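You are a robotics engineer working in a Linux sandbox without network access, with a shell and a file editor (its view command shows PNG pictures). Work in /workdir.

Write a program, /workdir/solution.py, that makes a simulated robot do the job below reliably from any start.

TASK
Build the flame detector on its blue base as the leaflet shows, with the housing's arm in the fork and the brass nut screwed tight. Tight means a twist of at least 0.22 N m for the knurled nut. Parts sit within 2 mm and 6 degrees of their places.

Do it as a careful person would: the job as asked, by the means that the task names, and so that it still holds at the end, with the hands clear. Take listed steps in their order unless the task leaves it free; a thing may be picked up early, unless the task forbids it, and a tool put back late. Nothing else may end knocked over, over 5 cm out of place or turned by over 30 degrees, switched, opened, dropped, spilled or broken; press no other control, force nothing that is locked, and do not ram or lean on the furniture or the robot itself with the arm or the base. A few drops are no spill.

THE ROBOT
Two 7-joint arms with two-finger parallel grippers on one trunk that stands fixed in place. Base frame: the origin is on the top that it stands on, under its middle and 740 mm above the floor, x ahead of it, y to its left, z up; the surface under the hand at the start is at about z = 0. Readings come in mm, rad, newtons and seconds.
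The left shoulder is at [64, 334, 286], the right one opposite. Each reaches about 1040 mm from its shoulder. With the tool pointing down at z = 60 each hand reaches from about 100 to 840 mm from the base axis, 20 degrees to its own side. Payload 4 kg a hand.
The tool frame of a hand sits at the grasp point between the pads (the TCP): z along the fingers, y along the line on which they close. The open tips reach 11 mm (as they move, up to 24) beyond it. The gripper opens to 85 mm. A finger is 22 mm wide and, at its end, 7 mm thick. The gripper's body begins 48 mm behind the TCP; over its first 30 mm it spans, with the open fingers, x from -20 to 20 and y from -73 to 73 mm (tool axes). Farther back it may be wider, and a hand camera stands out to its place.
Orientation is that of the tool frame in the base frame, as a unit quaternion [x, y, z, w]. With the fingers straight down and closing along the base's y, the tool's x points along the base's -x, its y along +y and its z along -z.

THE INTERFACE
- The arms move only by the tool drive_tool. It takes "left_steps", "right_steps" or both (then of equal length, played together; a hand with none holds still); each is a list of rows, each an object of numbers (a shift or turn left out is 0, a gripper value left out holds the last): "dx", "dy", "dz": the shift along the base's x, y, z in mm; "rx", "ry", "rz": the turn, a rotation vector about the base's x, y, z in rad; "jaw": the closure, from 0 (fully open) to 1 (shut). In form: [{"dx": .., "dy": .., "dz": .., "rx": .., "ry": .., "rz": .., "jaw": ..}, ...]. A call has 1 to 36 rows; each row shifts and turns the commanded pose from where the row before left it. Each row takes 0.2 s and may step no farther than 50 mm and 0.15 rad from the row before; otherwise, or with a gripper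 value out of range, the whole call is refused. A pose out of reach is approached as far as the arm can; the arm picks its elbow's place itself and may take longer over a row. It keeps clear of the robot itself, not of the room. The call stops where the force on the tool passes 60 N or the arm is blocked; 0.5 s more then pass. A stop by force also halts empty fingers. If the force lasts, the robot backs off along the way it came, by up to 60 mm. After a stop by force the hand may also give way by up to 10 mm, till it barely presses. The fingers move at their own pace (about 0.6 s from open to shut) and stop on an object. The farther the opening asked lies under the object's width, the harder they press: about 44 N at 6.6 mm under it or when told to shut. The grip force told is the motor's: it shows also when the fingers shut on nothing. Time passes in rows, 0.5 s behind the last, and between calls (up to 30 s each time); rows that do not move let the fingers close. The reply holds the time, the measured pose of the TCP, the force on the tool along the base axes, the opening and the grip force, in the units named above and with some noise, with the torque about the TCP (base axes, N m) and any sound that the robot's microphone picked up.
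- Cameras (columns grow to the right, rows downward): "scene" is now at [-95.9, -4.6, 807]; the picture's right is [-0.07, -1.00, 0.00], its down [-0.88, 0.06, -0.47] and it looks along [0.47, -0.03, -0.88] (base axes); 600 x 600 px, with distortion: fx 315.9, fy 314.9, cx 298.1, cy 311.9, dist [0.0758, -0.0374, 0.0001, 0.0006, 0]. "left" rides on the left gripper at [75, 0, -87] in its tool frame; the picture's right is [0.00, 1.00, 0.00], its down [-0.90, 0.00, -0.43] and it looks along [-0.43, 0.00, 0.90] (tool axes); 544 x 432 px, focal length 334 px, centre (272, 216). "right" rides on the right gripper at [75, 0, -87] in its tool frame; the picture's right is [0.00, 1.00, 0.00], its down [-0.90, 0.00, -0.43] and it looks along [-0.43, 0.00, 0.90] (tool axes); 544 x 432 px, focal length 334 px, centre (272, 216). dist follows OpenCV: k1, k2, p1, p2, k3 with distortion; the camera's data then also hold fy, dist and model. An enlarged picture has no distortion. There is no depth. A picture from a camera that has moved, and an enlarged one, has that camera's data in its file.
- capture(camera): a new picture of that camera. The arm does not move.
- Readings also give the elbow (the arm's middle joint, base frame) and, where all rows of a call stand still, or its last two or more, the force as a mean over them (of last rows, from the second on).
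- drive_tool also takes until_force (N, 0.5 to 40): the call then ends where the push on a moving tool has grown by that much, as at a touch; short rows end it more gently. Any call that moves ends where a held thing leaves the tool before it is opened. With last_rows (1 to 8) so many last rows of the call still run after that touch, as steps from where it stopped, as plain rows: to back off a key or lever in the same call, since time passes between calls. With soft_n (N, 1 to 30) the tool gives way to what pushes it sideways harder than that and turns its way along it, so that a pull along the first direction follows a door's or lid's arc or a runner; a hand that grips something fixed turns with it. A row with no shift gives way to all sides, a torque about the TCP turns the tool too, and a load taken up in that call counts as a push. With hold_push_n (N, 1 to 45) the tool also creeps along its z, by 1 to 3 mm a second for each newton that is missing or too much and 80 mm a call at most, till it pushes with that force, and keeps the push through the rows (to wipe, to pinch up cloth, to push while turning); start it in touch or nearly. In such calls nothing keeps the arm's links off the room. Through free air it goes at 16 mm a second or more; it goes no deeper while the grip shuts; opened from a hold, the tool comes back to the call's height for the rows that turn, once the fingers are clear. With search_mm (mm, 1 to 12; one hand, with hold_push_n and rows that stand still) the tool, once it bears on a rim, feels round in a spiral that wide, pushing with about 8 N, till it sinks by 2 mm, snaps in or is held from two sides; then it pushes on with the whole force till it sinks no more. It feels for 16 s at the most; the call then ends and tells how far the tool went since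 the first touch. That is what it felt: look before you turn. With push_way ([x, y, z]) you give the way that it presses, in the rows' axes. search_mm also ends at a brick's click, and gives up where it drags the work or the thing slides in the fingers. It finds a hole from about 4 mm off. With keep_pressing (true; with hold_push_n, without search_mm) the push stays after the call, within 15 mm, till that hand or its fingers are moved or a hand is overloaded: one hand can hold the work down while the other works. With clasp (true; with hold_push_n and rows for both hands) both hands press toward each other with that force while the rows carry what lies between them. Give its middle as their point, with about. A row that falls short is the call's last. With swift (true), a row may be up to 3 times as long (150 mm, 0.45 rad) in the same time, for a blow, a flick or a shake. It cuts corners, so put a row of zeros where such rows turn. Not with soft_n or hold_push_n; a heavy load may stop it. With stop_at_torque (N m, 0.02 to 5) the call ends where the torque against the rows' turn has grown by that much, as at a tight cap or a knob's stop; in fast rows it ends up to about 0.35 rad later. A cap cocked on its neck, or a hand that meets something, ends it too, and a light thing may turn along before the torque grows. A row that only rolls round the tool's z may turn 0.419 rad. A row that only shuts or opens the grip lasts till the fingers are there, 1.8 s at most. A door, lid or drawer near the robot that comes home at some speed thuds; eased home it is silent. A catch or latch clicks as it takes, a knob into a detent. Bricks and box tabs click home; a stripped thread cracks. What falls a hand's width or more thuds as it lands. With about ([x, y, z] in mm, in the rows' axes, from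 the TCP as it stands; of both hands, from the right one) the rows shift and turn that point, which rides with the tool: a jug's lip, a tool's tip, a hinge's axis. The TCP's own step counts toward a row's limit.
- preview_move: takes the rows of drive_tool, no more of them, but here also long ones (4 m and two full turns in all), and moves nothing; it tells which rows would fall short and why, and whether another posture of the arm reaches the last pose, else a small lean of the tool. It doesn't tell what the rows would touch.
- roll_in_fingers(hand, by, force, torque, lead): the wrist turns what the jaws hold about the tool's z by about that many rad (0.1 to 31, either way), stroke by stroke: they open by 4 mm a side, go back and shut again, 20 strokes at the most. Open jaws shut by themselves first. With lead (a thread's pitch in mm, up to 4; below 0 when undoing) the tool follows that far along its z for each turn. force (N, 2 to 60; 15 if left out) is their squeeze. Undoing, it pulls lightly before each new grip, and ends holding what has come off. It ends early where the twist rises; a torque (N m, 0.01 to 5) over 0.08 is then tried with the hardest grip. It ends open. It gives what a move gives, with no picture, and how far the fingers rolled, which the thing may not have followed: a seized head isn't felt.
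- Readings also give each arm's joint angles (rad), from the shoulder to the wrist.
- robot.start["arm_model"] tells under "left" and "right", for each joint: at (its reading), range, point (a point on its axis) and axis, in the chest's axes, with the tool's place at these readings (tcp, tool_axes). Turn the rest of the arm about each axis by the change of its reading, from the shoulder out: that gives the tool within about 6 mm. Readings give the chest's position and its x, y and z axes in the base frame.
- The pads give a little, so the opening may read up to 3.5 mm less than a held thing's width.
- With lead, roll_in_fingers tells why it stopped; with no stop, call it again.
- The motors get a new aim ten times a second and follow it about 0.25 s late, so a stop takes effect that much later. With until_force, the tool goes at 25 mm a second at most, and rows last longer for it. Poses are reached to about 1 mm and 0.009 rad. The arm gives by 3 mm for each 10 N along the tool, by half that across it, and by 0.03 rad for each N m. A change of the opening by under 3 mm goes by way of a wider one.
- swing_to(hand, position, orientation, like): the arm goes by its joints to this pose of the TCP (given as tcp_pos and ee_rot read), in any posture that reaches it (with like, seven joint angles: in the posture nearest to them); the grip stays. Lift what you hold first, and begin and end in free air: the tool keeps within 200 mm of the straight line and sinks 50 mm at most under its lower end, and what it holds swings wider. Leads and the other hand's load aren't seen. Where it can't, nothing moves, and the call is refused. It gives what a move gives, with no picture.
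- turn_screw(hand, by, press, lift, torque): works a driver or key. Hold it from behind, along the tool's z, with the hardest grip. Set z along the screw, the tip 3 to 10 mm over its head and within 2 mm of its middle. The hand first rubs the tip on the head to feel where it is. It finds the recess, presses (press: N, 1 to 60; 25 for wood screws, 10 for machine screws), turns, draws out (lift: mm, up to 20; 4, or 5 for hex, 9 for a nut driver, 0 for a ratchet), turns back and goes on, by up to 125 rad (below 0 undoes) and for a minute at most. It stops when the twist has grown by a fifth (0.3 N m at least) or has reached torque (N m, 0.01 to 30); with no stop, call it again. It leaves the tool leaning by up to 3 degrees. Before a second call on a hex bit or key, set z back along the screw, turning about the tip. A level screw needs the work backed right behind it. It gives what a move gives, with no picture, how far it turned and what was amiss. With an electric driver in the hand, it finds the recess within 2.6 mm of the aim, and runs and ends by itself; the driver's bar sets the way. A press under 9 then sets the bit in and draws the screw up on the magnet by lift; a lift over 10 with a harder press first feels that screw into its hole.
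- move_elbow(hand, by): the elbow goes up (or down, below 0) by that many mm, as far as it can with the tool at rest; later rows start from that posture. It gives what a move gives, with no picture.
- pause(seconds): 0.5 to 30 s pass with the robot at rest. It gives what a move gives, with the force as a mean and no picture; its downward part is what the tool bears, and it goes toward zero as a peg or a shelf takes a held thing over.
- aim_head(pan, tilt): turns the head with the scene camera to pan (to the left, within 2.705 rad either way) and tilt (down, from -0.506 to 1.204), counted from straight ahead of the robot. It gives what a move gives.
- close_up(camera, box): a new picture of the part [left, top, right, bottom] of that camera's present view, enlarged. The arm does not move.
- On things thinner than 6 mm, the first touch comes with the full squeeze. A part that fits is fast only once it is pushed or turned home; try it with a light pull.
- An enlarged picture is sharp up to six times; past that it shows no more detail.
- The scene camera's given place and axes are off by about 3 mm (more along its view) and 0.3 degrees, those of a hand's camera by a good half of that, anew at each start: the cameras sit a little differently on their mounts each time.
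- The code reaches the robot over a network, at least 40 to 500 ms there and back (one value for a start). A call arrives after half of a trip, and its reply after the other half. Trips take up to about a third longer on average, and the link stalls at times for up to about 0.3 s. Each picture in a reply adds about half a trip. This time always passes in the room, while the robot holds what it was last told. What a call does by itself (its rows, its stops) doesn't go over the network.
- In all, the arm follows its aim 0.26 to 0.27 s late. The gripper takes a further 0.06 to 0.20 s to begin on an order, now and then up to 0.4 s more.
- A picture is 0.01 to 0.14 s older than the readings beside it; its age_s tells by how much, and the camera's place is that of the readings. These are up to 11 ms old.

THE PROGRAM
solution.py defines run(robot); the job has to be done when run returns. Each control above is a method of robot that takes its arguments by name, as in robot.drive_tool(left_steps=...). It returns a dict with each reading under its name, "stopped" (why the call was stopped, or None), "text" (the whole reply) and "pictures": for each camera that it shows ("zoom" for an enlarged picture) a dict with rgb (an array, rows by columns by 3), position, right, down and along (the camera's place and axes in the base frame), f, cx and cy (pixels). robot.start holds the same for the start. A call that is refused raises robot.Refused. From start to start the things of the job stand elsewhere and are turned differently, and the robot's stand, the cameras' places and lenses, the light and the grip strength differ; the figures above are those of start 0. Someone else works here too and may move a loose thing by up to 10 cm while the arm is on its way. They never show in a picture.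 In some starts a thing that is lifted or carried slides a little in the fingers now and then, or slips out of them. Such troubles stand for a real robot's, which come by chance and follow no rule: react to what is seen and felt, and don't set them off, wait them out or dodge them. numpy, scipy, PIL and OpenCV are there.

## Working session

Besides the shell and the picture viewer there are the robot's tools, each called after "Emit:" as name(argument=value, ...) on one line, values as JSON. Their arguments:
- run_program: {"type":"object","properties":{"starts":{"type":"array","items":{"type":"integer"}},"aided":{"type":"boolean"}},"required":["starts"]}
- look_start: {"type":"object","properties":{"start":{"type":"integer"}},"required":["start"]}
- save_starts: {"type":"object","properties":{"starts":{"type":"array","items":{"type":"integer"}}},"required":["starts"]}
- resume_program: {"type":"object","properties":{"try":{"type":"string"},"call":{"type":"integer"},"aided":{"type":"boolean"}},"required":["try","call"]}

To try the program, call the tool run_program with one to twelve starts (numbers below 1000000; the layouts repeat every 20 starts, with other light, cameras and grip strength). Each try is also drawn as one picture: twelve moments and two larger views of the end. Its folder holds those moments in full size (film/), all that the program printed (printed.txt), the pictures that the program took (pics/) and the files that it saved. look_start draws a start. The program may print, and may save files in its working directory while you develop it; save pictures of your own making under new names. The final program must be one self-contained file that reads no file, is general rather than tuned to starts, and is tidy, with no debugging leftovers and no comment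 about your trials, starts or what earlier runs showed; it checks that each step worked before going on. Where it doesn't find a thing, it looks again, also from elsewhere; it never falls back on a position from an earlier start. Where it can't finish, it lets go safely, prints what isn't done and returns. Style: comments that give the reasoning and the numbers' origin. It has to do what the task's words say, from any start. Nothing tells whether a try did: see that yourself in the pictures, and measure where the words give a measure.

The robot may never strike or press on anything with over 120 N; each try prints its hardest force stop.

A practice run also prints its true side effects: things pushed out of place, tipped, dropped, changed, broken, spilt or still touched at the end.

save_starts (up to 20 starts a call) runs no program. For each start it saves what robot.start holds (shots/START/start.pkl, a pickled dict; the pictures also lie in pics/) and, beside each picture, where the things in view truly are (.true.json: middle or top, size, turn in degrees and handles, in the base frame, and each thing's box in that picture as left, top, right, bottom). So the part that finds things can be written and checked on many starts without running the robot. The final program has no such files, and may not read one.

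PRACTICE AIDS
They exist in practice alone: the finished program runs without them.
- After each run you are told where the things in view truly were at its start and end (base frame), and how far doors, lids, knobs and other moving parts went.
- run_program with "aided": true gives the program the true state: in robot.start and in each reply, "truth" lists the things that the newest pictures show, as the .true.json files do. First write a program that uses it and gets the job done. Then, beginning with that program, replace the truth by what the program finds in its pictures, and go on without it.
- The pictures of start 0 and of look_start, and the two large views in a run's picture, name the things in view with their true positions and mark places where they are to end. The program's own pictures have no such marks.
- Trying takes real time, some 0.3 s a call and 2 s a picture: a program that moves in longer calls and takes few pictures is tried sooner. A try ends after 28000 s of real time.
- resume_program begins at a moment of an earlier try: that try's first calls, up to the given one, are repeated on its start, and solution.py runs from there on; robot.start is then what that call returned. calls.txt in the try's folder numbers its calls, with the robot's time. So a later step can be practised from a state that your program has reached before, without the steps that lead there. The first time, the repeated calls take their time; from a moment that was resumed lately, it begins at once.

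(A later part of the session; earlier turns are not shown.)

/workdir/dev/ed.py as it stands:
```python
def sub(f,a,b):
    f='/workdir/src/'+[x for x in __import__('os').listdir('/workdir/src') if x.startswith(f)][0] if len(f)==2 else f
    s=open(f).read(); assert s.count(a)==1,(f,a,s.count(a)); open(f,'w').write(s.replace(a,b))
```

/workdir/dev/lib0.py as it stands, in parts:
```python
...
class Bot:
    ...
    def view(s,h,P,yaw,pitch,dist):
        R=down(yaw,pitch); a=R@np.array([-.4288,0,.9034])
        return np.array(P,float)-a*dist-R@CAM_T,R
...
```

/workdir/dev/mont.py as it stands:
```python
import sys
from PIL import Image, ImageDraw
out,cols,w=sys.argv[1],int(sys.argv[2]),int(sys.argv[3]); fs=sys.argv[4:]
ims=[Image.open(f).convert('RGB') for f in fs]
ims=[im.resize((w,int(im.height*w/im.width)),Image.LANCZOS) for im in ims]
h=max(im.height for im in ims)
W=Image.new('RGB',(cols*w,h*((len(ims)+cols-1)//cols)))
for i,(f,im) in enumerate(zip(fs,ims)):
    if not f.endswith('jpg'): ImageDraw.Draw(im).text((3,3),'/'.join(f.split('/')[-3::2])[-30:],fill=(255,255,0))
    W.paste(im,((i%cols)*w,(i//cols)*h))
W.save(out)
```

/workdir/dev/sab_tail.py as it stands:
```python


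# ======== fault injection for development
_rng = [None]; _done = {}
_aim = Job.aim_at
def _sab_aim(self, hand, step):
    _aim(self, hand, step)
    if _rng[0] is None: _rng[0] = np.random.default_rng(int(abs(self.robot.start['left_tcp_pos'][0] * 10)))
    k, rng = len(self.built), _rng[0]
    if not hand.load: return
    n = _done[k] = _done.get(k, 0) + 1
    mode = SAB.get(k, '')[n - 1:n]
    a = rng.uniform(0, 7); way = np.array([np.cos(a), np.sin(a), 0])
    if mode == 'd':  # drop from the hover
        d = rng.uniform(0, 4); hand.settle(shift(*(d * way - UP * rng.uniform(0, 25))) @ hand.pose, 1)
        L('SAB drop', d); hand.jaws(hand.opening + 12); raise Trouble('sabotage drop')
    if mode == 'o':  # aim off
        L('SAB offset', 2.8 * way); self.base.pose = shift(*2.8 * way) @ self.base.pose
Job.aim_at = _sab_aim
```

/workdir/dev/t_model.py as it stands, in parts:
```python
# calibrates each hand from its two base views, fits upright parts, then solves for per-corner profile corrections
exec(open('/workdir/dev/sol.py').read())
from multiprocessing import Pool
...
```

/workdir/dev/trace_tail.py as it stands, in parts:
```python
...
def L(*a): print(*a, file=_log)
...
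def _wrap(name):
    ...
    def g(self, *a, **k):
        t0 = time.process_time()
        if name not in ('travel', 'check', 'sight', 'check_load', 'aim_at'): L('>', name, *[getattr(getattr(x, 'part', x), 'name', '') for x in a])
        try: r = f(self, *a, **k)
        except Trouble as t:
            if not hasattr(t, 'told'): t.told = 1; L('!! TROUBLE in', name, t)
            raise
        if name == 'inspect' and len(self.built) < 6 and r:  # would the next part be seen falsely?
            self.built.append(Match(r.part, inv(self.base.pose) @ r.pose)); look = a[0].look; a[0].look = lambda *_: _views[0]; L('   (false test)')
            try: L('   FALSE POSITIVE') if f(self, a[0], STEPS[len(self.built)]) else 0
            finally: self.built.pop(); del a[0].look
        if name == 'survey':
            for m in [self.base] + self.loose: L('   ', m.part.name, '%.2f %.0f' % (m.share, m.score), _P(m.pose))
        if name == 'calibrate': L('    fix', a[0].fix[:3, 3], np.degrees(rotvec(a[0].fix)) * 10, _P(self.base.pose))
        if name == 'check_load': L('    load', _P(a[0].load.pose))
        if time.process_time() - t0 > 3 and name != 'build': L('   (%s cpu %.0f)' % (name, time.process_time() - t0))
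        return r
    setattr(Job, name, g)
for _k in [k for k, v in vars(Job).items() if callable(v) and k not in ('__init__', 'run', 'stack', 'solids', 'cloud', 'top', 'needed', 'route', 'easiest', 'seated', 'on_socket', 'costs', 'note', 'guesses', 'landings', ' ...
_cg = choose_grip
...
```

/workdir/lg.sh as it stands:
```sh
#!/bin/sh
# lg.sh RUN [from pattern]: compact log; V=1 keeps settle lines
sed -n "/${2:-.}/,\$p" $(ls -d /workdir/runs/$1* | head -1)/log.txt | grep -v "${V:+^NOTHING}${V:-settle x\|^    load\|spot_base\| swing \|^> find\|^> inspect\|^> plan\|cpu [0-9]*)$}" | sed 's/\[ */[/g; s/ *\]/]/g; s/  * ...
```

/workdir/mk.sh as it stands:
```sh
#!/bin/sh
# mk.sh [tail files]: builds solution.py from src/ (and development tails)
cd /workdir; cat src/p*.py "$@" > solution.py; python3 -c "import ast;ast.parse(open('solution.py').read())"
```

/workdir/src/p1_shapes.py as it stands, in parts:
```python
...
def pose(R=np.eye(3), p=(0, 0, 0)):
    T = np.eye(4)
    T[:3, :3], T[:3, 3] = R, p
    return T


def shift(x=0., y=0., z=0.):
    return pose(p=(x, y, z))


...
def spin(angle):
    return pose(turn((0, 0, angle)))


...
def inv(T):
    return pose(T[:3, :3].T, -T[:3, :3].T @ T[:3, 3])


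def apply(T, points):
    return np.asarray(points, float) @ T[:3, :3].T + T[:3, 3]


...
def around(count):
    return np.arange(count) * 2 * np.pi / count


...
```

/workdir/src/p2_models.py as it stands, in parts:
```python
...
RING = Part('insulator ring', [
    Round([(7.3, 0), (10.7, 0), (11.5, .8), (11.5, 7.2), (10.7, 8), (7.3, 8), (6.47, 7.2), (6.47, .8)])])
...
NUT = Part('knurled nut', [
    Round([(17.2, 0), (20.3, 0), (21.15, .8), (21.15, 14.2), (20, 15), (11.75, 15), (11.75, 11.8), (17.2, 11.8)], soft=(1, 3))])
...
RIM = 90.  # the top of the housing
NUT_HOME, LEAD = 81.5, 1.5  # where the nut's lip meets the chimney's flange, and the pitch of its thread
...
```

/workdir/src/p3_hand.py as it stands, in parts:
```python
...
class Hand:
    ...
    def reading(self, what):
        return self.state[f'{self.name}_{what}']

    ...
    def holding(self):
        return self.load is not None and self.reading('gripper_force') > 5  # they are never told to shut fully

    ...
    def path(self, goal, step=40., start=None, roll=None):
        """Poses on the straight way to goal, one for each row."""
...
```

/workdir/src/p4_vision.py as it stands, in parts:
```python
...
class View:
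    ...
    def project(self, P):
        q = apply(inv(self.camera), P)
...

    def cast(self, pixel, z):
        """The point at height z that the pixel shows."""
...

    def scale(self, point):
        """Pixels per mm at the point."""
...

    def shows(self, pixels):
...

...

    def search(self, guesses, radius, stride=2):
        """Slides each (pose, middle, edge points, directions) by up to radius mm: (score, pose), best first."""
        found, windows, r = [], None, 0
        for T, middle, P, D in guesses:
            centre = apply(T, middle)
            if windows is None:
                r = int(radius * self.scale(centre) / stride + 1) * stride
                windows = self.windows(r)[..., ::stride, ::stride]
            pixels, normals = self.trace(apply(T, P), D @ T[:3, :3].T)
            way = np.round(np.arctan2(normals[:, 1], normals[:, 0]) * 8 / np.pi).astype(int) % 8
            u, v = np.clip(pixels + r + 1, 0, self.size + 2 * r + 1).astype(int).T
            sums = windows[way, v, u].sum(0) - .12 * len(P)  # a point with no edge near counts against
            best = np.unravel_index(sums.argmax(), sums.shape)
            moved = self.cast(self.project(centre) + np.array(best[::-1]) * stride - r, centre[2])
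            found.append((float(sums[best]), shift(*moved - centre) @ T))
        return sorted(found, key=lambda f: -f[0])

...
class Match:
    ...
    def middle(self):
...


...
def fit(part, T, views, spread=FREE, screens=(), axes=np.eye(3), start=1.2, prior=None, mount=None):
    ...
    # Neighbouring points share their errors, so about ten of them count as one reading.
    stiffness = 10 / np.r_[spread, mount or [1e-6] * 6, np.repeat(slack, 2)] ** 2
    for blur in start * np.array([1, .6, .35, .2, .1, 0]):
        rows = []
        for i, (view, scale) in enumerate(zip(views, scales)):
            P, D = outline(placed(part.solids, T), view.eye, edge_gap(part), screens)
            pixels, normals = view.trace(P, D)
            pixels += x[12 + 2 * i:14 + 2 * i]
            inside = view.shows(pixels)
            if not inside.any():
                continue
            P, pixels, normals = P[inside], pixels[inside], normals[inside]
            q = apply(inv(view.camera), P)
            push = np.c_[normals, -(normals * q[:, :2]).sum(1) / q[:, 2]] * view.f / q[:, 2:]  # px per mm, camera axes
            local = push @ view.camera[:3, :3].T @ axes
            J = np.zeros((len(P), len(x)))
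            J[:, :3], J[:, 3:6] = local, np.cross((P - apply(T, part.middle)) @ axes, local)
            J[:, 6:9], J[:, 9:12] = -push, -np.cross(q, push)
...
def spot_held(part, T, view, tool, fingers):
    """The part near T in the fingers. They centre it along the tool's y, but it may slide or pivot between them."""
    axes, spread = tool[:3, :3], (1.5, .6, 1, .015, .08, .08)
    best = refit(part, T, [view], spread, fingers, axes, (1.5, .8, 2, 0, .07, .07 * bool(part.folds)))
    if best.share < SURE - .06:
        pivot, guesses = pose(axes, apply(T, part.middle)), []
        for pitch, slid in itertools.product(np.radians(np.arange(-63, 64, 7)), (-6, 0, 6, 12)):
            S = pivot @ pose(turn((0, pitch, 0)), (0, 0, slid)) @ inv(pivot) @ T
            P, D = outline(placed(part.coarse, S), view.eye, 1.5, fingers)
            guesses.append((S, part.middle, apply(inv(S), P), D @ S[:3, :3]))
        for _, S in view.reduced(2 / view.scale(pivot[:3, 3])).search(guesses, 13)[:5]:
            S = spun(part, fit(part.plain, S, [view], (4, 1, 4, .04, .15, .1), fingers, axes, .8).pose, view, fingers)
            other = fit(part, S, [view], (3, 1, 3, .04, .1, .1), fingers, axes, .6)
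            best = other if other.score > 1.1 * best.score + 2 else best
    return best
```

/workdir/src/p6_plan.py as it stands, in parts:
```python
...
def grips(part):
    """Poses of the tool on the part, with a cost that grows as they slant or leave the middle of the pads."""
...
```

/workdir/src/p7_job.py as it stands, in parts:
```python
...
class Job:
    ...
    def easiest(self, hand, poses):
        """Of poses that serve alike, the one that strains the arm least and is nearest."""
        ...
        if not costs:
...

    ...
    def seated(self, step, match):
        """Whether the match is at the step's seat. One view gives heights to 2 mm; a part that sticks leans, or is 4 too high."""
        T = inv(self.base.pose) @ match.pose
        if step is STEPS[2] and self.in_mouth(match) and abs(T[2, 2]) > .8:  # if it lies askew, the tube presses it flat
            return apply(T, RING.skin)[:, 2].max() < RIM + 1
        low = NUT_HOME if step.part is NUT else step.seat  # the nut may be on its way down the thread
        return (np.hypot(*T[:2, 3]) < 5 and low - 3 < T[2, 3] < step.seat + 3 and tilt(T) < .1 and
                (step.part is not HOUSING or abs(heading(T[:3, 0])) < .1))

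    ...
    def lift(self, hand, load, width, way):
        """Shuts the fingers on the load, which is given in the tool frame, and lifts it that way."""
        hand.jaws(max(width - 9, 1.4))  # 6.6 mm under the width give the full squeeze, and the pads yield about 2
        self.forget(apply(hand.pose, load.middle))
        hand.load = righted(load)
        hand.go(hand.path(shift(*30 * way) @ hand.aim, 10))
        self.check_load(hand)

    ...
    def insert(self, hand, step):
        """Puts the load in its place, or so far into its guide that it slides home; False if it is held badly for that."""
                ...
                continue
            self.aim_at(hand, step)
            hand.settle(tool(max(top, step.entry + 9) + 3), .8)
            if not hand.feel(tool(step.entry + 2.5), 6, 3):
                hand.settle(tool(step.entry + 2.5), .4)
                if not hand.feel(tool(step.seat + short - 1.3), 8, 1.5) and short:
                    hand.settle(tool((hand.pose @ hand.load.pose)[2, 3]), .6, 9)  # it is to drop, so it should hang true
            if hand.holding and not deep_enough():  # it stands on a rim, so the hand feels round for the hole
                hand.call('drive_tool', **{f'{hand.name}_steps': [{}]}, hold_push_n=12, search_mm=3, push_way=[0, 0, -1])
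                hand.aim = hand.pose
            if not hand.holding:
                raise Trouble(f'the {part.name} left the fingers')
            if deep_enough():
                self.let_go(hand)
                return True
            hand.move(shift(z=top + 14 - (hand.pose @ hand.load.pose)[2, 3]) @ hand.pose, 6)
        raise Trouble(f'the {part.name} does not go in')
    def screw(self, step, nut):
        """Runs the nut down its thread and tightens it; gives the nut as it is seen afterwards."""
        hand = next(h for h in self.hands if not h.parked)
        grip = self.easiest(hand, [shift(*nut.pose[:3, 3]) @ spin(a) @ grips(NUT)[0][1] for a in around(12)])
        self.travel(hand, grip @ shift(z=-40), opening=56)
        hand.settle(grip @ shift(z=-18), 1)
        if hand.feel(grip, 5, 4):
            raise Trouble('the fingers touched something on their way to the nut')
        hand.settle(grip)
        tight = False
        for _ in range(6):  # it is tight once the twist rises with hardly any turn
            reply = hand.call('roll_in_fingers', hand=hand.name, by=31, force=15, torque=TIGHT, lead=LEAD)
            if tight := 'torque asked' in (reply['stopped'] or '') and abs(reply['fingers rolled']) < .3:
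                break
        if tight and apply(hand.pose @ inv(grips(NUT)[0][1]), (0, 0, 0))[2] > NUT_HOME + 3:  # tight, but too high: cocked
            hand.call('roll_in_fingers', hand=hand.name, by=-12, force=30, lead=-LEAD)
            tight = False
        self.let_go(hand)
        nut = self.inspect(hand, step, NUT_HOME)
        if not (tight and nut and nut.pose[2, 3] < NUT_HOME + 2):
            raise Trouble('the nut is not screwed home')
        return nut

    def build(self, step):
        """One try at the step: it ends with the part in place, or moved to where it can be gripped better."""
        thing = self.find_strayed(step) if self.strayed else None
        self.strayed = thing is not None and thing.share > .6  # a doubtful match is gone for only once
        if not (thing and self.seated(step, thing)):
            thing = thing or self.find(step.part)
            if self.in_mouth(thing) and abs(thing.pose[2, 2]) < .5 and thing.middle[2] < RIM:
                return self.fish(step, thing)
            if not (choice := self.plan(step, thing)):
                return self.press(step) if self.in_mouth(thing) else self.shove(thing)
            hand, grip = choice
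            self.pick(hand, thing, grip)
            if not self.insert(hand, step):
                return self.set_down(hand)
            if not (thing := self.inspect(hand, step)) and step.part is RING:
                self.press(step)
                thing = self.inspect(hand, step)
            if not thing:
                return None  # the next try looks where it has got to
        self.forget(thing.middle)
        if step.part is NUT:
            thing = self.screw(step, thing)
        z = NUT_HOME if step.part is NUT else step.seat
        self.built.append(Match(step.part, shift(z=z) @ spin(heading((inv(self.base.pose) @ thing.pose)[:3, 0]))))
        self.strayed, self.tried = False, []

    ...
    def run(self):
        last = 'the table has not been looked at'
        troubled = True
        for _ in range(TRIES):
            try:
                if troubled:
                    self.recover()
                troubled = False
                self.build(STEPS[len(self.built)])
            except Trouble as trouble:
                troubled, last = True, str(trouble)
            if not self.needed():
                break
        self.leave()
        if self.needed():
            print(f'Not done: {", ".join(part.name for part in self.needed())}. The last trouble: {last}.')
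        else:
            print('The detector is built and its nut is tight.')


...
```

Emit:
run_program(starts=[60,65,66,69])

```text
start 60: the program ran to its end; ended at 644 s after 359 calls; force stops 0; side effects: none; picture: runs/021_start60/film.png
truly, at the start (base frame, mm): detector base middle [244.0, 19.0, 33.0], turned -64.0 degrees; flame jet middle [430.0, -246.0, 18.0], turned 5.0 degrees; collector housing middle [278.0, 204.0, 33.0], turned -90.0 degrees; insulator ring middle [271.0, -351.0, 4.0], turned -82.0 degrees; collector tube middle [372.0, -9.0, 18.0], turned -6.0 degrees; insulator ring middle [421.0, -158.0, 4.0], turned -43.0 degrees; castle chimney middle [495.0, 269.0, 15.0], turned -117.0 degrees; knurled nut middle [350.0, 165.0, 16.0], turned -90.0 degrees; flame detector leaflet middle [558.0, -65.0, 133.0], turned -90.0 degrees; detector small parts board middle [295.0, -178.0, 11.0], turned -82.0 degrees; green wipes box middle [580.0, 385.0, 40.0], turned -82.0 degrees; detector metal parts board middle [310.0, 200.0, 4.0], turned -90.0 degrees
truly, at the end (base frame, mm): detector base middle [244.0, 19.0, 33.0], turned -64.0 degrees; collector housing middle [253.0, 1.0, 65.0], turned -65.0 degrees; collector tube middle [244.0, 19.0, 86.0], turned 9.0 degrees; castle chimney middle [245.0, 19.0, 104.0], turned -148.0 degrees; knurled nut middle [244.0, 19.0, 89.0], turned -111.0 degrees; centrifuge stop key middle [452.0, 804.0, 166.0], slid to -0.0 (shut 0.0, open 2.0); green wipes box middle [580.0, 385.0, 40.0], turned -82.0 degrees; purple glove carton middle [580.0, -385.0, 35.0], turned -96.0 degrees; centrifuge start key middle [452.0, 844.0, 166.0], slid to -0.0 (shut 0.0, open 2.0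)
truly, parts that move: centrifuge stop key slides from 0 (shut) to 2 (open) mm: -0 at the start, -0 to -0 on the way, -0 at the end; centrifuge start key slides from 0 (shut) to 2 (open) mm: -0 at the start, -0 to -0 on the way, -0 at the end
The detector is built and its nut is tight.

start 65: the program ran to its end; ended at 776 s after 425 calls; force stops 0; side effects: none; picture: runs/021_start65/film.png
truly, at the start (base frame, mm): detector base middle [364.0, 2.0, 33.0], turned -104.0 degrees; collector housing middle [278.0, 205.0, 33.0], turned -90.0 degrees; insulator ring middle [335.0, -211.0, 12.0], turned 98.0 degrees; collector tube middle [410.0, -202.0, 18.0], turned -99.0 degrees; insulator ring middle [238.0, 82.0, 4.0], turned -138.0 degrees; castle chimney middle [449.0, 255.0, 15.0], turned -179.0 degrees; knurled nut middle [162.0, 46.0, 8.0], turned 144.0 degrees; green wipes box middle [580.0, 385.0, 40.0], turned -82.0 degrees; flame detector leaflet middle [574.0, -12.0, 133.0], turned -87.0 degrees; detector metal parts board middle [310.0, 200.0, 4.0], turned -90.0 degrees; detector small parts board middle [297.0, -218.0, 11.0], turned -83.0 degrees
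truly, at the end (base frame, mm): detector base middle [364.0, 2.0, 33.0], turned -104.0 degrees; collector housing middle [359.0, -17.0, 65.0], turned -103.0 degrees; insulator ring middle [364.0, 3.0, 90.0], turned 32.0 degrees; collector tube middle [410.0, -202.0, 18.0], turned -99.0 degrees; insulator ring middle [364.0, 2.0, 80.0], turned -114.0 degrees; castle chimney middle [449.0, 255.0, 15.0], turned -179.0 degrees; knurled nut middle [162.0, 46.0, 8.0], turned 144.0 degrees; centrifuge stop key middle [451.0, 804.0, 166.0], slid to -0.0 (shut 0.0, open 2.0); green wipes box middle [580.0, 385.0, 40.0], turned -82.0 degrees; centrifuge start key middle [451.0, 844.0, 166.0], slid to -0.0 (shut 0.0, open 2.0); purple glove carton middle [580.0, -385.0, 35.0], turned -96.0 degrees; detector small parts board middle [297.0, -218.0, 11.0], turned -83.0 degrees
truly, parts that move: centrifuge stop key slides from 0 (shut) to 2 (open) mm: -0 at the start, -0 to -0 on the way, -0 at the end; centrifuge start key slides from 0 (shut) to 2 (open) mm: -0 at the start, -0 to -0 on the way, -0 at the end
Not done: insulator ring, collector tube, insulator ring, castle chimney, knurled nut. The last trouble: the insulator ring is not in the fingers.

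start 66: the program ran to its end; ended at 762 s after 364 calls; force stops 0; side effects: none; picture: runs/021_start66/film.png
truly, at the start (base frame, mm): detector base middle [277.0, -23.0, 33.0], turned -112.0 degrees; collector housing middle [228.0, 154.0, 33.0], turned -90.0 degrees; insulator ring middle [113.0, -54.0, 4.0], turned 145.0 degrees; collector tube middle [278.0, -193.0, 26.0], turned -180.0 degrees; insulator ring middle [351.0, -140.0, 4.0], turned 2.0 degrees; castle chimney middle [353.0, 133.0, 20.0], turned -45.0 degrees; knurled nut middle [425.0, 203.0, 8.0], turned -129.0 degrees; green wipes box middle [530.0, 335.0, 40.0], turned -82.0 degrees; flame detector leaflet middle [522.0, -125.0, 133.0], turned -87.0 degrees; detector metal parts board middle [260.0, 150.0, 4.0], turned -90.0 degrees; detector small parts board middle [260.0, -250.0, 11.0], turned -90.0 degrees; purple glove carton middle [530.0, -435.0, 35.0], turned -96.0 degrees
truly, at the end (base frame, mm): detector base middle [277.0, -23.0, 33.0], turned -112.0 degrees; collector housing middle [270.0, -43.0, 65.0], turned -112.0 degrees; collector tube middle [278.0, -23.0, 86.0], turned -179.0 degrees; castle chimney middle [278.0, -24.0, 104.0], turned -24.0 degrees; knurled nut middle [278.0, -24.0, 89.0], turned -149.0 degrees; centrifuge stop key middle [402.0, 754.0, 166.0], slid to -0.0 (shut 0.0, open 2.0); centrifuge start key middle [402.0, 794.0, 166.0], slid to -0.0 (shut 0.0, open 2.0); purple glove carton middle [530.0, -435.0, 35.0], turned -96.0 degrees; green wipes box middle [530.0, 335.0, 40.0], turned -82.0 degrees; detector small parts board middle [260.0, -250.0, 11.0], turned -90.0 degrees; centrifuge lid middle [549.0, 850.0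, 328.0], turned to -0.0 degrees (shut 0.0, open 98.0)
truly, parts that move: centrifuge stop key slides from 0 (shut) to 2 (open) mm: -0 at the start, -0 to -0 on the way, -0 at the end; centrifuge start key slides from 0 (shut) to 2 (open) mm: -0 at the start, -0 to -0 on the way, -0 at the end; centrifuge lid turns from 0 (shut) to 98 (open) degrees: -0 at the start, -0 to -0 on the way, -0 at the end
The detector is built and its nut is tight.

start 69: the program ran to its end; ended at 535 s after 342 calls; force stops 0; side effects: fid castle is still touched; picture: runs/021_start69/film.png
truly, at the start (base frame, mm): detector base middle [217.0, -75.0, 33.0], turned 80.0 degrees; flame jet middle [425.0, -384.0, 18.0], turned 116.0 degrees; collector housing middle [469.0, 285.0, 25.0], turned 104.0 degrees; insulator ring middle [302.0, -184.0, 12.0], turned 158.0 degrees; collector tube middle [459.0, -296.0, 18.0], turned -118.0 degrees; insulator ring middle [470.0, -132.0, 4.0], turned -77.0 degrees; castle chimney middle [436.0, 146.0, 23.0], turned 159.0 degrees; knurled nut middle [469.0, -61.0, 8.0], turned -88.0 degrees; flame detector leaflet middle [619.0, -83.0, 133.0], turned -86.0 degrees; detector small parts board middle [360.0, -250.0, 11.0], turned -90.0 degrees; detector metal parts board middle [360.0, 150.0, 4.0], turned -90.0 degrees; purple glove carton middle [630.0, -435.0, 35.0], turned -96.0 degrees; green wipes box middle [630.0, 335.0, 40.0], turned -82.0 degrees
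truly, at the end (base frame, mm): detector base middle [217.0, -75.0, 33.0], turned 80.0 degrees; collector housing middle [220.0, -56.0, 65.0], turned 80.0 degrees; insulator ring middle [216.0, -76.0, 86.0], turned 165.0 degrees; collector tube middle [216.0, -76.0, 86.0], turned -90.0 degrees; insulator ring middle [216.0, -76.0, 76.0], turned -37.0 degrees; castle chimney middle [216.0, -74.0, 155.0], turned -100.0 degrees; knurled nut middle [469.0, -61.0, 8.0], turned -88.0 degrees; detector small parts board middle [360.0, -250.0, 11.0], turned -90.0 degrees; detector metal parts board middle [360.0, 150.0, 4.0], turned -90.0 degrees; centrifuge stop key middle [501.0, 754.0, 166.0], slid to -0.0 (shut 0.0, open 2.0); flame detector leaflet middle [619.0, -83.0, 133.0], turned -86.0 degrees
truly, parts that move: centrifuge stop key slides from 0 (shut) to 2 (open) mm: -0 at the start, -0 to -0 on the way, -0 at the end
enexpr>
cv2.error: OpenCV(4.12.0) /io/opencv/modules/imgproc/src/imgwarp.cpp:1703: error: (-215:Assertion failed) !_map1.empty() in function 'remap'
```

```bash
cd /workdir; ./ev.sh 021 | cut -c1-1900; tail -12 runs/021_start69/log.txt | cut -c1-150
```

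```text
== /workdir/runs/021_start60
survey | jet: r0/0 | housing: r0/0 v14:chec0.57/0.2 stop@#81 stop@#82 | ring: r0/0 SAB drop 1.0896127970848792 !!insert sabotage drop; survey | ring: find_strayed | tube: r0/0 SAB drop 0.0007244261075225467 !!insert sabotage drop; survey | tube: find_strayed | ring: l0/0 | chimney: l0/0 SAB offset [-2.7 0.9 0. ] stop@#235 | nut: l0/0 v64:aim_0.65/3.3 SAB offset [-0.6 -2.7 0. ] stop@#263 v67:aim_0.56/3.1 screw r17.1 r1.97 r0.03 pv calls 359 cpu 100.846816892
== /workdir/runs/021_start65
survey | jet: l0/0 SAB drop 2.4401944182969384 !!insert sabotage drop; survey | jet: find_strayed v11:insp0.24/2.5 none l90/0 set_down stop@#88 | jet: none l90/3 set_down stop@#106 | jet: l32/57 | housing: r0/0 | ring: r0/0 v43:chec0.03/0.2 !!check insulator ring is no longer where it was seen; survey | ring: l0/0 SAB drop 3.3640810930512397 !!insert sabotage drop; survey | ring: find_strayed v50:insp0.29/0.7 fish F9@#253 stop@#254 !!lift left  3 (left hand): held thing left tool; set_down survey | ring: l0/0 v59:insp0.45/4.5 press stop@#313 stop@#314 v61:insp0.41/1.9 | ring: find_strayed v62:insp0.17/0.6 l20/24 !!check_load insulator ring is not in fingers; survey | ring: find_strayed v68:insp0.36/1.9 none none press stop@#361 | ring: find_strayed v73:insp0.38/3.2 none none press stop@#374 | ring: find_strayed v78:insp0.40/3.9 none none press stop@#386 | ring: find_strayed v83:insp0.39/1.1 none none press stop@#398 | ring: find_strayed v88:insp0.33/0.8 none none press stop@#409 | ring: find_strayed v93:insp0.42/2.8 none none press stop@#420 calls 425 cpu 363.208207166
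== /workdir/runs/021_start66
survey | jet: l0/0 | housing: r0/0 SAB drop 2.705716085807203 !!insert sabotage drop; survey | housing: find_strayed | ring: r0/0 SAB offset [-1.1 -2.6 0. ] stop@#138 | tube: l0/0 v38:aim_0.78/4.0 | ring: l0/0 SAB drop 3.363033289600098 !!insert sabotage drop; survey | ring: find_strayed v49:insp0.22/0.7 r20/57 | chimney: r0/32 | nut: l0/0 SAB drop 0.8218891258700571 !!insert sabotage drop; survey | nut: find_strayed screw r15.3 r3.80 r0.03 r-12. !!screw nut is not screwed home; survey | nut: find_strayed screw r11.6 r0.03 calls 364 cpu 134.153209539
== /workdir/runs/021_start69
survey | jet: r0/0 | housing: l0/0 stop@#97 | ring: r0/0 SAB drop 1.053627492937061 !!insert sabotage drop; survey | ring: find_strayed | tube: r0/0 SAB drop 2.7373018252468744 !!insert sabotage drop; survey | tube: find_strayed v40:insp0.26/1.2 l20/31 v44:chec0.53/2.5 | ring: l0/0 | chimney: l0/0 !!check_load castle chimney is not in fingers; stop@#266 survey | chimney: none l90/18 set_down stop@#300 !!travel left  9 (left hand): held thing left tool; survey | chimney: r57/44 File "solution.py", line 1885, in run File "solution.py", line 1766, in run File "solution.py", line 1753, in run File "solution.py", line 1711, in build File "solution.py", line 1656, in insert File "solution.py", line 1489, in check_load File "solution.py", line 1841, in spot_held File "solution.py", line 885, in spot_held File "solution.py", line 1820, in _f File "solution.py", line 746, in fit File "solution.py", line 580, in crossings File "solution.py", line 580, in <genexpr> File "solution.py", line 580, in <genexpr> calls 342 cpu 136.443127297
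  File "solution.py", line 1489, in check_load
  File "solution.py", line 1841, in spot_held
  File "solution.py", line 885, in spot_held
  File "solution.py", line 1820, in _f
  File "solution.py", line 746, in fit
  File "solution.py", line 580, in crossings
  File "solution.py", line 580, in <genexpr>
  File "solution.py", line 580, in <genexpr>
cv2.error: OpenCV(4.12.0) /io/opencv/modules/imgproc/src/imgwarp.cpp:1703: error: (-215:Assertion failed) !_map1.empty() in function 'remap'


calls 342 cpu 136.443127297
```

```bash
cd /workdir && W=200 ./lg.sh 021_start65 "> fish" | head -16; W=150 ./lg.sh 021_start66 "> screw" | grep -v "joints allow\|^ [a-z ]* 0\.[0-9][0-9] [0-9]* \[" | head -14;  W=150 ./lg.sh 021_start66 | grep -B3 "> screw" | head -4; W=150 ./lg.sh 021_start69 "#300" | grep -v "^ [a-z ]* 0\.[0-9][0-9] [0-9]* \[" | head -18; cd runs/021_start65;  python3 ../../dev/mont.py /workdir/m.png 4 330 v050.jpg v051.jpg v052.jpg v053.jpg v058.jpg v059.jpg ../021_start69/$(ls ../021_start69 | grep ^v0 | tail -2 | head -1) ../021_start69/$(ls ../021_start69 | grep ^v0 | tail -1)
```

```text
> fish insulator ring insulator ring
> touch_rim insulator ring 
 v52 aim_at housing sh 0.66 [362.2 2.1 40.1] t0.0 h-104 moved [-0.4 0.4 0.1]
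 #252 t382 l n14 uf6 -> [362 1.7 113.7] t0.2 h-64 err [-0.2 -0.4 2.1] F [-1.2 1.1 5.2] op 17.7 gf 0 
> lift left insulator ring 
 #253 t383 l n1 -> [361.2 0.1 115.1] t0.5 h-64 err [-1 -2 3.5] F [-2.3 -1.1 9.2] op 0.2 gf 12 
> forget 
 #254 t384 l n4 -> [362 1.6 122.7] t0.2 h-64 err [-0.2 -0.5 -18.9] F [0.1 0.4 0.3] op 0.2 gf 18 stopped in row 3 (left hand): the held thing left the tool; the commanded pose is now the 
!! TROUBLE in lift the left arm was stopped in row 3 (left hand): the held thing left the tool; the commanded pose is now the measured one
> recover
> set_down left
 #258 t391 l n14 uf4 -> [182 -70.2 33.4] t40.0 h-60 err [0.4 0.4 -1.3] F [0 0.1 -0.1] op 0.2 gf 18 
 #259 t392 l n1 -> [181.4 -70.3 33.4] t40.0 h-60 err [-0.2 0.3 -1.3] F [-0.5 -0.1 -0.1] op 10.1 gf 0 
> forget 
> survey
 base 0.56 516 [362.6 1.6 -0.] t0.0 h-104
> screw knurled nut knurled nut
 #317 t456 r n5 uf5 -> [278.7 -22.8 112.8] t0.2 h-0 err [1.3 0.1 1.8] F [-0.3 0.1 -0.3] op 56.0 gf 0 
 #319 t522 r roll_ n0 {'by': 31, 'torque': 0.32} -> [277.9 -23.4 109.9] t0.1 h-160 err [0.5 -0.5 -1.1] F [-0.2 -0.4 0.5] op 63.0 gf 0 
['stopped', 'text', 't', 'chest position', 'chest axes', 'head pan, tilt', 'fingers rolled', 'strokes', 'pictures']
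 fingers rolled: 15.359 strokes: 6
 #320 t560 r roll_ n0 {'by': 31, 'torque': 0.32} -> [278.4 -23.6 110.2] t0.6 h36 err [0.5 -0.2 0.3] F [1.4 0.1 0.3] op 63.0 gf 0 the twist at the wris
 fingers rolled: 3.805 strokes: 4 stopped: the twist at the wrist rose to the torque asked for
 #321 t572 r roll_ n0 {'by': 31, 'torque': 0.32} -> [279.6 -23.3 110.2] t0.6 h27 err [1.2 0.3 0.] F [0.3 0.2 -0.1] op 62.8 gf 0 the twist at the wrist
 fingers rolled: 0.035 strokes: 2 stopped: the twist at the wrist rose to the torque asked for
 #322 t641 r roll_ n0 {'by': -12} -> [275.8 -23.1 113.4] t0.6 h174 err [-3.8 0.2 3.2] F [0.4 0.1 0.4] op 62.8 gf 0 
 fingers rolled: -12.008 strokes: 6
 v78 inspect nut sh 0.73 sc 95 [276.2 -24 84.5] t0.3 h-112 moved [-1 0.1 2.8]
!! TROUBLE in screw the nut is not screwed home
> recover
> build knurled nut
 v77 inspect nut sh 0.88 sc 132 [277.4 -22.9 85.8] t0.3 h-112 moved [-0.1 -0 -0.2]
> forget 
> screw knurled nut knurled nut
 #300 t472 l n11 -> [441.7 259.8 103.] t6.5 h-37 err [21.2 -60.8 26.6] F [0.2 0.3 0.2] op 12.4 gf 0 stopped in row 9 (left hand): the held thing left 
!! TROUBLE in travel the left arm was stopped in row 9 (left hand): the held thing left the tool; the commanded pose is now the measured one
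> recover
> survey
> build castle chimney
 recognise v68 castle chimney sh 0.65 sc 84 [533.9 188.1 15.3] t78.9 h125 tilt 101
> forget 
> in_mouth castle chimney
 grip ('right', '[11.8 -12.5 25.2] t57.0 h-47', 'world', '[508.6 176.2 27.4] t44.1 h25') cpu 0.6
> pick right castle chimney 
 v69 check chimney sh 0.63 sc 97 [532.8 188.3 14.5] t78.8 h126 moved [-1.1 0.2 -0.9]
 #331 t521 r n7 uf5 -> [510.6 176 26.7] t44.0 h25 err [3.1 -0.1 0.2] F [-0.4 0.5 0.2] op 31.3 gf 0 
 v70 check chimney sh 0.66 sc 72 [532.3 188.5 14.9] t79.0 h125 moved [-0.5 0.1 0.4]
> lift right castle chimney 
 #337 t528 r n1 -> [507.6 176.3 26.7] t44.2 h24 err [0.1 0.2 0.2] F [-0.2 0.2 0.7] op 21.1 gf 31 
> forget 
 v71 held sh 0.67 [532.3 188.6 44.5] t79.5 h125 moved [0.5 0.9 -0.8]
> insert right castle chimney
```

View /workdir/m.png

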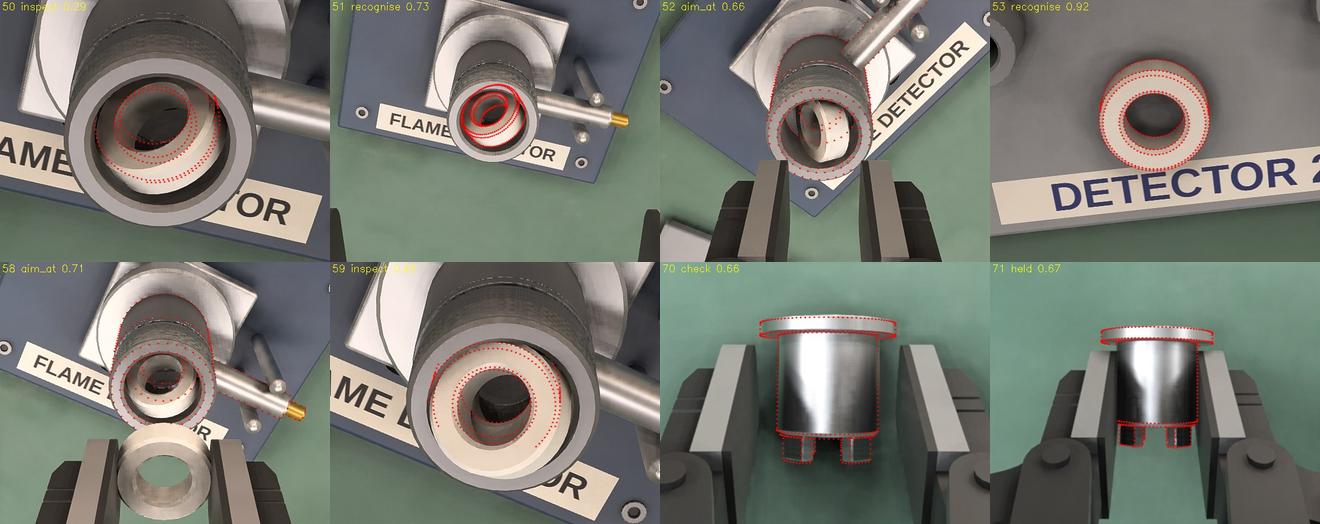

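```bash
cd /workdir && python3 - <<'E'
import sys; sys.path.insert(0,'/workdir/dev')
from ed import sub
sub('p4','''    def search(self, guesses, radius, stride=2):
        """Slides each (pose, middle, edge points, directions) by up to radius mm: (score, pose), best first."""
''','''    def search(self, guesses, radius, stride=2, level=True):
        """Slides each (pose, middle, edge points, directions) by up to radius mm: (score, pose), best first.

        They keep their height, or if not level their distance from the camera.
        """
''')
sub('p4','''            moved = self.cast(self.project(centre) + np.array(best[::-1]) * stride - r, centre[2])
            found.append((float(sums[best]), shift(*moved - centre) @ T))
''','''            by = np.array(best[::-1]) * stride - r
            moved = (self.cast(self.project(centre) + by, centre[2]) - centre if level else
                     self.camera[:3, :2] @ by / self.scale(centre))
            found.append((float(sums[best]), shift(*moved) @ T))
''')
sub('p4','.search(guesses, 13)[:5]','.search(guesses, 13, level=False)[:5]')
sub('p4','''            inside = view.shows(pixels)
            if not inside.any():''','''            inside = view.shows(pixels)
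            if scale < 0 or not inside.any():''')
sub('p3','''        return self.load is not None and self.reading('gripper_force') > 5  # they are never told to shut fully''',
'''        return self.load is not None and self.reading('gripper_force') > 5 and self.opening > 3''')
sub('p7','max(width - 9, 1.4)','max(width - 9, 2)')
sub('p7','''abs(T[2, 2]) > .8:  # if it lies askew, the tube presses it flat
            return apply(T, RING.skin)[:, 2].max() < RIM + 1''','''abs(T[2, 2]) > .7:  # if it lies askew, the tube presses it flat
            return match.middle[2] < RIM - 5''')
sub('p7','''abs(thing.pose[2, 2]) < .5 and thing.middle[2] < RIM:''','''abs(thing.pose[2, 2]) <= .7 and thing.middle[2] < RIM:''')
sub('p7','hold_push_n=12, search_mm=3','hold_push_n=18, search_mm=3')
sub('p7','''        grip = self.easiest(hand, [shift(*nut.pose[:3, 3]) @ spin(a) @ grips(NUT)[0][1] for a in around(12)])
''','''        height = min(nut.pose[2, 3], step.seat)
        grip = self.easiest(hand, [shift(*nut.pose[:2, 3], height) @ spin(a) @ grips(NUT)[0][1] for a in around(12)])
''')
sub('p7','''            if tight := 'torque asked' in''','''            height -= LEAD * reply['fingers rolled'] / (2 * np.pi)
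            if tight := 'torque asked' in''')
sub('p7','''        if tight and apply(hand.pose @ inv(grips(NUT)[0][1]), (0, 0, 0))[2] > NUT_HOME + 3:  # tight, but too high: cocked''',
'''        if tight and height > NUT_HOME + 3:  # tight too early, so it is cocked: it is undone for the next try''')
sub('p7','nut.pose[2, 3] < NUT_HOME + 2):','nut.pose[2, 3] < NUT_HOME + 2.5):')
sub('p7','''            except Trouble as trouble:
                troubled, last = True, str(trouble)''','''            except Exception as trouble:  # whatever it was, the hands are freed and the table is looked at anew
                troubled, last = True, str(trouble)''')
E
python3 - <<'E'
import sys; sys.path.insert(0,'/workdir/dev')
from ed import sub
f='/workdir/dev/trace_tail.py'
sub(f,'''        except Trouble as t:
            if not hasattr(t, 'told'): t.told = 1; L('!! TROUBLE in', name, t)
''','''        except Exception as t:
            if not hasattr(t, 'told'):
                t.told = 1; L('!! TROUBLE in', name, t)
                if not isinstance(t, Trouble): L('Error', ''.join(l for l in traceback.format_exc().splitlines(True) if l.startswith('  File') and ' in g' not in l or not l.startswith(' '))); print('EXCEPTION', repr(t)[:100])
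''')
sub(f,"'follow_base', 'park', 'visit')","'follow_base', 'park', 'visit', 'forget', 'in_mouth')")
sub(f,"if name not in ('travel', 'check',","if name not in ('travel', 'lift', 'touch_rim', 'check',")
E
cat > /tmp/cfg.py <<'E'
import os
SAB = {65: {0:'d',2:'d',3:'o',4:'o'}, 63: {2:'dd',5:'d'}}.get(int(os.getcwd().split('start')[-1]), {})
TRIES = 18
E
./mk.sh dev/trace_tail.py dev/sab_tail.py /tmp/cfg.py
```

```text
(no output)
```

Emit:
run_program(starts=[65,63,53,54,55,56])

```text
start 65: the program ran to its end; ended at 852 s after 410 calls; force stops 0; side effects: none; picture: runs/022_start65/film.png
truly, at the start (base frame, mm): detector base middle [364.0, 2.0, 33.0], turned -104.0 degrees; collector housing middle [278.0, 205.0, 33.0], turned -90.0 degrees; insulator ring middle [335.0, -211.0, 12.0], turned 98.0 degrees; collector tube middle [410.0, -202.0, 18.0], turned -99.0 degrees; insulator ring middle [238.0, 82.0, 4.0], turned -138.0 degrees; castle chimney middle [449.0, 255.0, 15.0], turned -179.0 degrees; knurled nut middle [162.0, 46.0, 8.0], turned 144.0 degrees; green wipes box middle [580.0, 385.0, 40.0], turned -82.0 degrees; flame detector leaflet middle [574.0, -12.0, 133.0], turned -87.0 degrees; detector metal parts board middle [310.0, 200.0, 4.0], turned -90.0 degrees; detector small parts board middle [297.0, -218.0, 11.0], turned -83.0 degrees
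truly, at the end (base frame, mm): detector base middle [364.0, 2.0, 33.0], turned -104.0 degrees; collector housing middle [359.0, -17.0, 65.0], turned -105.0 degrees; insulator ring middle [365.0, 2.0, 80.0], turned -5.0 degrees; collector tube middle [410.0, -202.0, 18.0], turned -99.0 degrees; insulator ring middle [364.0, 3.0, 89.0], turned -140.0 degrees; castle chimney middle [449.0, 255.0, 15.0], turned -179.0 degrees; knurled nut middle [162.0, 46.0, 8.0], turned 144.0 degrees; centrifuge stop key middle [451.0, 804.0, 166.0], slid to -0.0 (shut 0.0, open 2.0); green wipes box middle [580.0, 385.0, 40.0], turned -82.0 degrees; centrifuge start key middle [451.0, 844.0, 166.0], slid to -0.0 (shut 0.0, open 2.0); purple glove carton middle [580.0, -385.0, 35.0], turned -96.0 degrees; detector small parts board middle [297.0, -218.0, 11.0], turned -83.0 degrees
truly, parts that move: centrifuge stop key slides from 0 (shut) to 2 (open) mm: -0 at the start, -0 to -0 on the way, -0 at the end; centrifuge start key slides from 0 (shut) to 2 (open) mm: -0 at the start, -0 to -0 on the way, -0 at the end
Not done: insulator ring, collector tube, insulator ring, castle chimney, knurled nut. The last trouble: sabotage drop.

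start 63: the program ran to its end; ended at 574 s after 355 calls; force stops 0; side effects: none; picture: runs/022_start63/film.png
truly, at the start (base frame, mm): detector base middle [337.0, -68.0, 33.0], turned -100.0 degrees; flame jet middle [409.0, -286.0, 18.0], turned 30.0 degrees; collector housing middle [411.0, 266.0, 25.0], turned 7.0 degrees; insulator ring middle [233.0, -190.0, 12.0], turned -70.0 degrees; collector tube middle [359.0, -243.0, 26.0], turned -13.0 degrees; insulator ring middle [333.0, -339.0, 4.0], turned -153.0 degrees; castle chimney middle [433.0, 138.0, 15.0], turned -72.0 degrees; knurled nut middle [393.0, 69.0, 12.0], turned 150.0 degrees; detector metal parts board middle [310.0, 150.0, 4.0], turned -90.0 degrees; flame detector leaflet middle [577.0, -32.0, 133.0], turned -92.0 degrees; purple glove carton middle [580.0, -435.0, 35.0], turned -96.0 degrees; detector small parts board middle [310.0, -250.0, 11.0], turned -90.0 degrees; green wipes box middle [580.0, 335.0, 40.0], turned -82.0 degrees
truly, at the end (base frame, mm): detector base middle [337.0, -68.0, 33.0], turned -100.0 degrees; collector housing middle [333.0, -88.0, 65.0], turned -102.0 degrees; collector tube middle [337.0, -68.0, 86.0], turned -13.0 degrees; castle chimney middle [337.0, -68.0, 104.0], turned -99.0 degrees; knurled nut middle [337.0, -68.0, 89.0], turned 115.0 degrees; centrifuge stop key middle [451.0, 754.0, 166.0], slid to -0.0 (shut 0.0, open 2.0); centrifuge start key middle [451.0, 794.0, 166.0], slid to -0.0 (shut 0.0, open 2.0); detector small parts board middle [310.0, -250.0, 11.0], turned -90.0 degrees; purple glove carton middle [580.0, -435.0, 35.0], turned -96.0 degrees; green wipes box middle [580.0, 335.0, 40.0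], turned -82.0 degrees
truly, parts that move: centrifuge stop key slides from 0 (shut) to 2 (open) mm: -0 at the start, -0 to -0 on the way, -0 at the end; centrifuge start key slides from 0 (shut) to 2 (open) mm: -0 at the start, -0 to -0 on the way, -0 at the end
The detector is built and its nut is tight.

start 53: the program ran to its end; ended at 489 s after 301 calls; force stops 0; side effects: none; picture: runs/022_start53/film.png
truly, at the start (base frame, mm): detector base middle [334.0, 33.0, 33.0], turned 94.0 degrees; flame jet middle [456.0, -269.0, 18.0], turned 110.0 degrees; collector housing middle [161.0, -49.0, 25.0], turned -49.0 degrees; insulator ring middle [346.0, -94.0, 4.0], turned 63.0 degrees; collector tube middle [247.0, -210.0, 26.0], turned -34.0 degrees; insulator ring middle [434.0, -63.0, 4.0], turned 59.0 degrees; castle chimney middle [428.0, 174.0, 15.0], turned -134.0 degrees; knurled nut middle [467.0, 278.0, 8.0], turned -143.0 degrees; detector small parts board middle [295.0, -223.0, 11.0], turned -99.0 degrees; flame detector leaflet middle [576.0, -30.0, 133.0], turned -88.0 degrees; detector metal parts board middle [310.0, 200.0, 4.0], turned -90.0 degrees; purple glove carton middle [580.0, -385.0, 35.0], turned -96.0 degrees; green wipes box middle [580.0, 385.0, 40.0], turned -82.0 degrees
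truly, at the end (base frame, mm): detector base middle [334.0, 33.0, 33.0], turned 94.0 degrees; collector housing middle [332.0, 54.0, 65.0], turned 95.0 degrees; insulator ring middle [334.0, 34.0, 86.0], turned 74.0 degrees; collector tube middle [334.0, 34.0, 86.0], turned -21.0 degrees; insulator ring middle [334.0, 34.0, 76.0], turned 52.0 degrees; castle chimney middle [333.0, 34.0, 104.0], turned -176.0 degrees; knurled nut middle [334.0, 34.0, 89.0], turned -166.0 degrees; centrifuge stop key middle [451.0, 804.0, 166.0], slid to -0.0 (shut 0.0, open 2.0); green wipes box middle [580.0, 385.0, 40.0], turned -82.0 degrees; detector small parts board middle [295.0, -223.0, 11.0], turned -99.0 degrees; centrifuge start key middle [451.0, 844.0, 166.0], slid to -0.0 (shut 0.0, open 2.0); purple glove carton middle [580.0, -385.0, 35.0], turned -96.0 degrees
truly, parts that move: centrifuge stop key slides from 0 (shut) to 2 (open) mm: -0 at the start, -0 to -0 on the way, -0 at the end; centrifuge start key slides from 0 (shut) to 2 (open) mm: -0 at the start, -0 to -0 on the way, -0 at the end
The detector is built and its nut is tight.

start 54: the program ran to its end; ended at 542 s after 285 calls; force stops 0; side effects: none; picture: runs/022_start54/film.png
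truly, at the start (base frame, mm): detector base middle [355.0, -75.0, 33.0], turned -14.0 degrees; flame jet middle [256.0, -340.0, 18.0], turned -30.0 degrees; collector housing middle [278.0, 155.0, 33.0], turned -90.0 degrees; insulator ring middle [152.0, -123.0, 4.0], turned -33.0 degrees; collector tube middle [417.0, -305.0, 18.0], turned -153.0 degrees; insulator ring middle [201.0, -228.0, 4.0], turned 137.0 degrees; castle chimney middle [262.0, 56.0, 15.0], turned -33.0 degrees; knurled nut middle [415.0, 92.0, 11.0], turned -44.0 degrees; flame detector leaflet middle [562.0, -41.0, 133.0], turned -89.0 degrees; purple glove carton middle [580.0, -435.0, 35.0], turned -96.0 degrees; detector small parts board middle [310.0, -250.0, 11.0], turned -90.0 degrees; detector metal parts board middle [310.0, 150.0, 4.0], turned -90.0 degrees; green wipes box middle [580.0, 335.0, 40.0], turned -82.0 degrees
truly, at the end (base frame, mm): detector base middle [355.0, -75.0, 33.0], turned -15.0 degrees; collector housing middle [375.0, -80.0, 65.0], turned -16.0 degrees; collector tube middle [356.0, -75.0, 86.0], turned -169.0 degrees; castle chimney middle [356.0, -75.0, 104.0], turned -108.0 degrees; knurled nut middle [356.0, -75.0, 89.0], turned -88.0 degrees; centrifuge stop key middle [451.0, 754.0, 166.0], slid to -0.0 (shut 0.0, open 2.0); centrifuge start key middle [451.0, 794.0, 166.0], slid to -0.0 (shut 0.0, open 2.0); detector small parts board middle [310.0, -250.0, 11.0], turned -90.0 degrees; purple glove carton middle [580.0, -435.0, 35.0], turned -96.0 degrees; green wipes box middle [580.0, 335.0, 40.0], turned -82.0 degrees
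truly, parts that move: centrifuge stop key slides from 0 (shut) to 2 (open) mm: -0 at the start, -0 to -0 on the way, -0 at the end; centrifuge start key slides from 0 (shut) to 2 (open) mm: -0 at the start, -0 to -0 on the way, -0 at the end
The detector is built and its nut is tight.

start 55: the program ran to its end; ended at 686 s after 434 calls; force stops 0; side effects: none; picture: runs/022_start55/film.png
truly, at the start (base frame, mm): detector base middle [303.0, -72.0, 33.0], turned 102.0 degrees; flame jet middle [128.0, -233.0, 18.0], turned -40.0 degrees; collector housing middle [351.0, 225.0, 25.0], turned -175.0 degrees; insulator ring middle [197.0, -217.0, 12.0], turned -79.0 degrees; collector tube middle [382.0, -193.0, 9.0], turned -51.0 degrees; insulator ring middle [428.0, -328.0, 4.0], turned -57.0 degrees; castle chimney middle [338.0, 43.0, 15.0], turned -89.0 degrees; knurled nut middle [344.0, 119.0, 16.0], turned 152.0 degrees; flame detector leaflet middle [523.0, 16.0, 133.0], turned -91.0 degrees; green wipes box middle [530.0, 335.0, 40.0], turned -82.0 degrees; detector metal parts board middle [260.0, 150.0, 4.0], turned -90.0 degrees; detector small parts board middle [254.0, -249.0, 11.0], turned -90.0 degrees; purple glove carton middle [530.0, -435.0, 35.0], turned -96.0 degrees
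truly, at the end (base frame, mm): detector base middle [303.0, -72.0, 33.0], turned 102.0 degrees; collector housing middle [290.0, -56.0, 65.0], turned 128.0 degrees; collector tube middle [303.0, -73.0, 86.0], turned 90.0 degrees; castle chimney middle [302.0, -73.0, 104.0], turned -108.0 degrees; knurled nut middle [303.0, -72.0, 89.0], turned 139.0 degrees; centrifuge stop key middle [402.0, 754.0, 166.0], slid to -0.0 (shut 0.0, open 2.0); centrifuge start key middle [402.0, 794.0, 166.0], slid to -0.0 (shut 0.0, open 2.0); purple glove carton middle [530.0, -435.0, 35.0], turned -96.0 degrees; green wipes box middle [530.0, 335.0, 40.0], turned -82.0 degrees; detector small parts board middle [254.0, -249.0, 11.0], turned -90.0 degrees
truly, parts that move: centrifuge lid turns from 0 (shut) to 98 (open) degrees: -0 at the start, -0 to -0 on the way, -0 at the end; centrifuge stop key slides from 0 (shut) to 2 (open) mm: -0 at the start, -0 to -0 on the way, -0 at the end; centrifuge start key slides from 0 (shut) to 2 (open) mm: -0 at the start, -0 to -0 on the way, -0 at the end
The detector is built and its nut is tight.

start 56: the program ran to its end; ended at 605 s after 335 calls; force stops 0; side effects: none; picture: runs/022_start56/film.png
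truly, at the start (base frame, mm): detector base middle [154.0, 89.0, 33.0], turned 14.0 degrees; flame jet middle [239.0, -258.0, 18.0], turned -12.0 degrees; collector housing middle [376.0, 347.0, 25.0], turned 8.0 degrees; insulator ring middle [297.0, 125.0, 4.0], turned 98.0 degrees; collector tube middle [229.0, -188.0, 18.0], turned -131.0 degrees; insulator ring middle [331.0, 7.0, 4.0], turned 52.0 degrees; castle chimney middle [309.0, 267.0, 18.0], turned 11.0 degrees; knurled nut middle [295.0, 63.0, 8.0], turned -85.0 degrees; flame detector leaflet middle [475.0, 41.0, 133.0], turned -90.0 degrees; green wipes box middle [480.0, 485.0, 40.0], turned -82.0 degrees; detector small parts board middle [185.0, -81.0, 11.0], turned -91.0 degrees; centrifuge stop key middle [351.0, 904.0, 166.0], slid to -0.0 (shut 0.0, open 2.0); purple glove carton middle [480.0, -285.0, 35.0], turned -96.0 degrees; detector metal parts board middle [210.0, 300.0, 4.0], turned -90.0 degrees
truly, at the end (base frame, mm): detector base middle [154.0, 89.0, 33.0], turned 14.0 degrees; collector housing middle [174.0, 94.0, 65.0], turned 15.0 degrees; collector tube middle [154.0, 89.0, 86.0], turned -155.0 degrees; castle chimney middle [154.0, 89.0, 104.0], turned 11.0 degrees; knurled nut middle [154.0, 89.0, 89.0], turned -111.0 degrees; green wipes box middle [480.0, 485.0, 40.0], turned -82.0 degrees; detector metal parts board middle [210.0, 300.0, 4.0], turned -90.0 degrees; purple glove carton middle [480.0, -285.0, 35.0], turned -96.0 degrees
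truly, parts that move: centrifuge stop key slides from 0 (shut) to 2 (open) mm: -0 at the start, -0 to -0 on the way, -0 at the end
The detector is built and its nut is tight.
```

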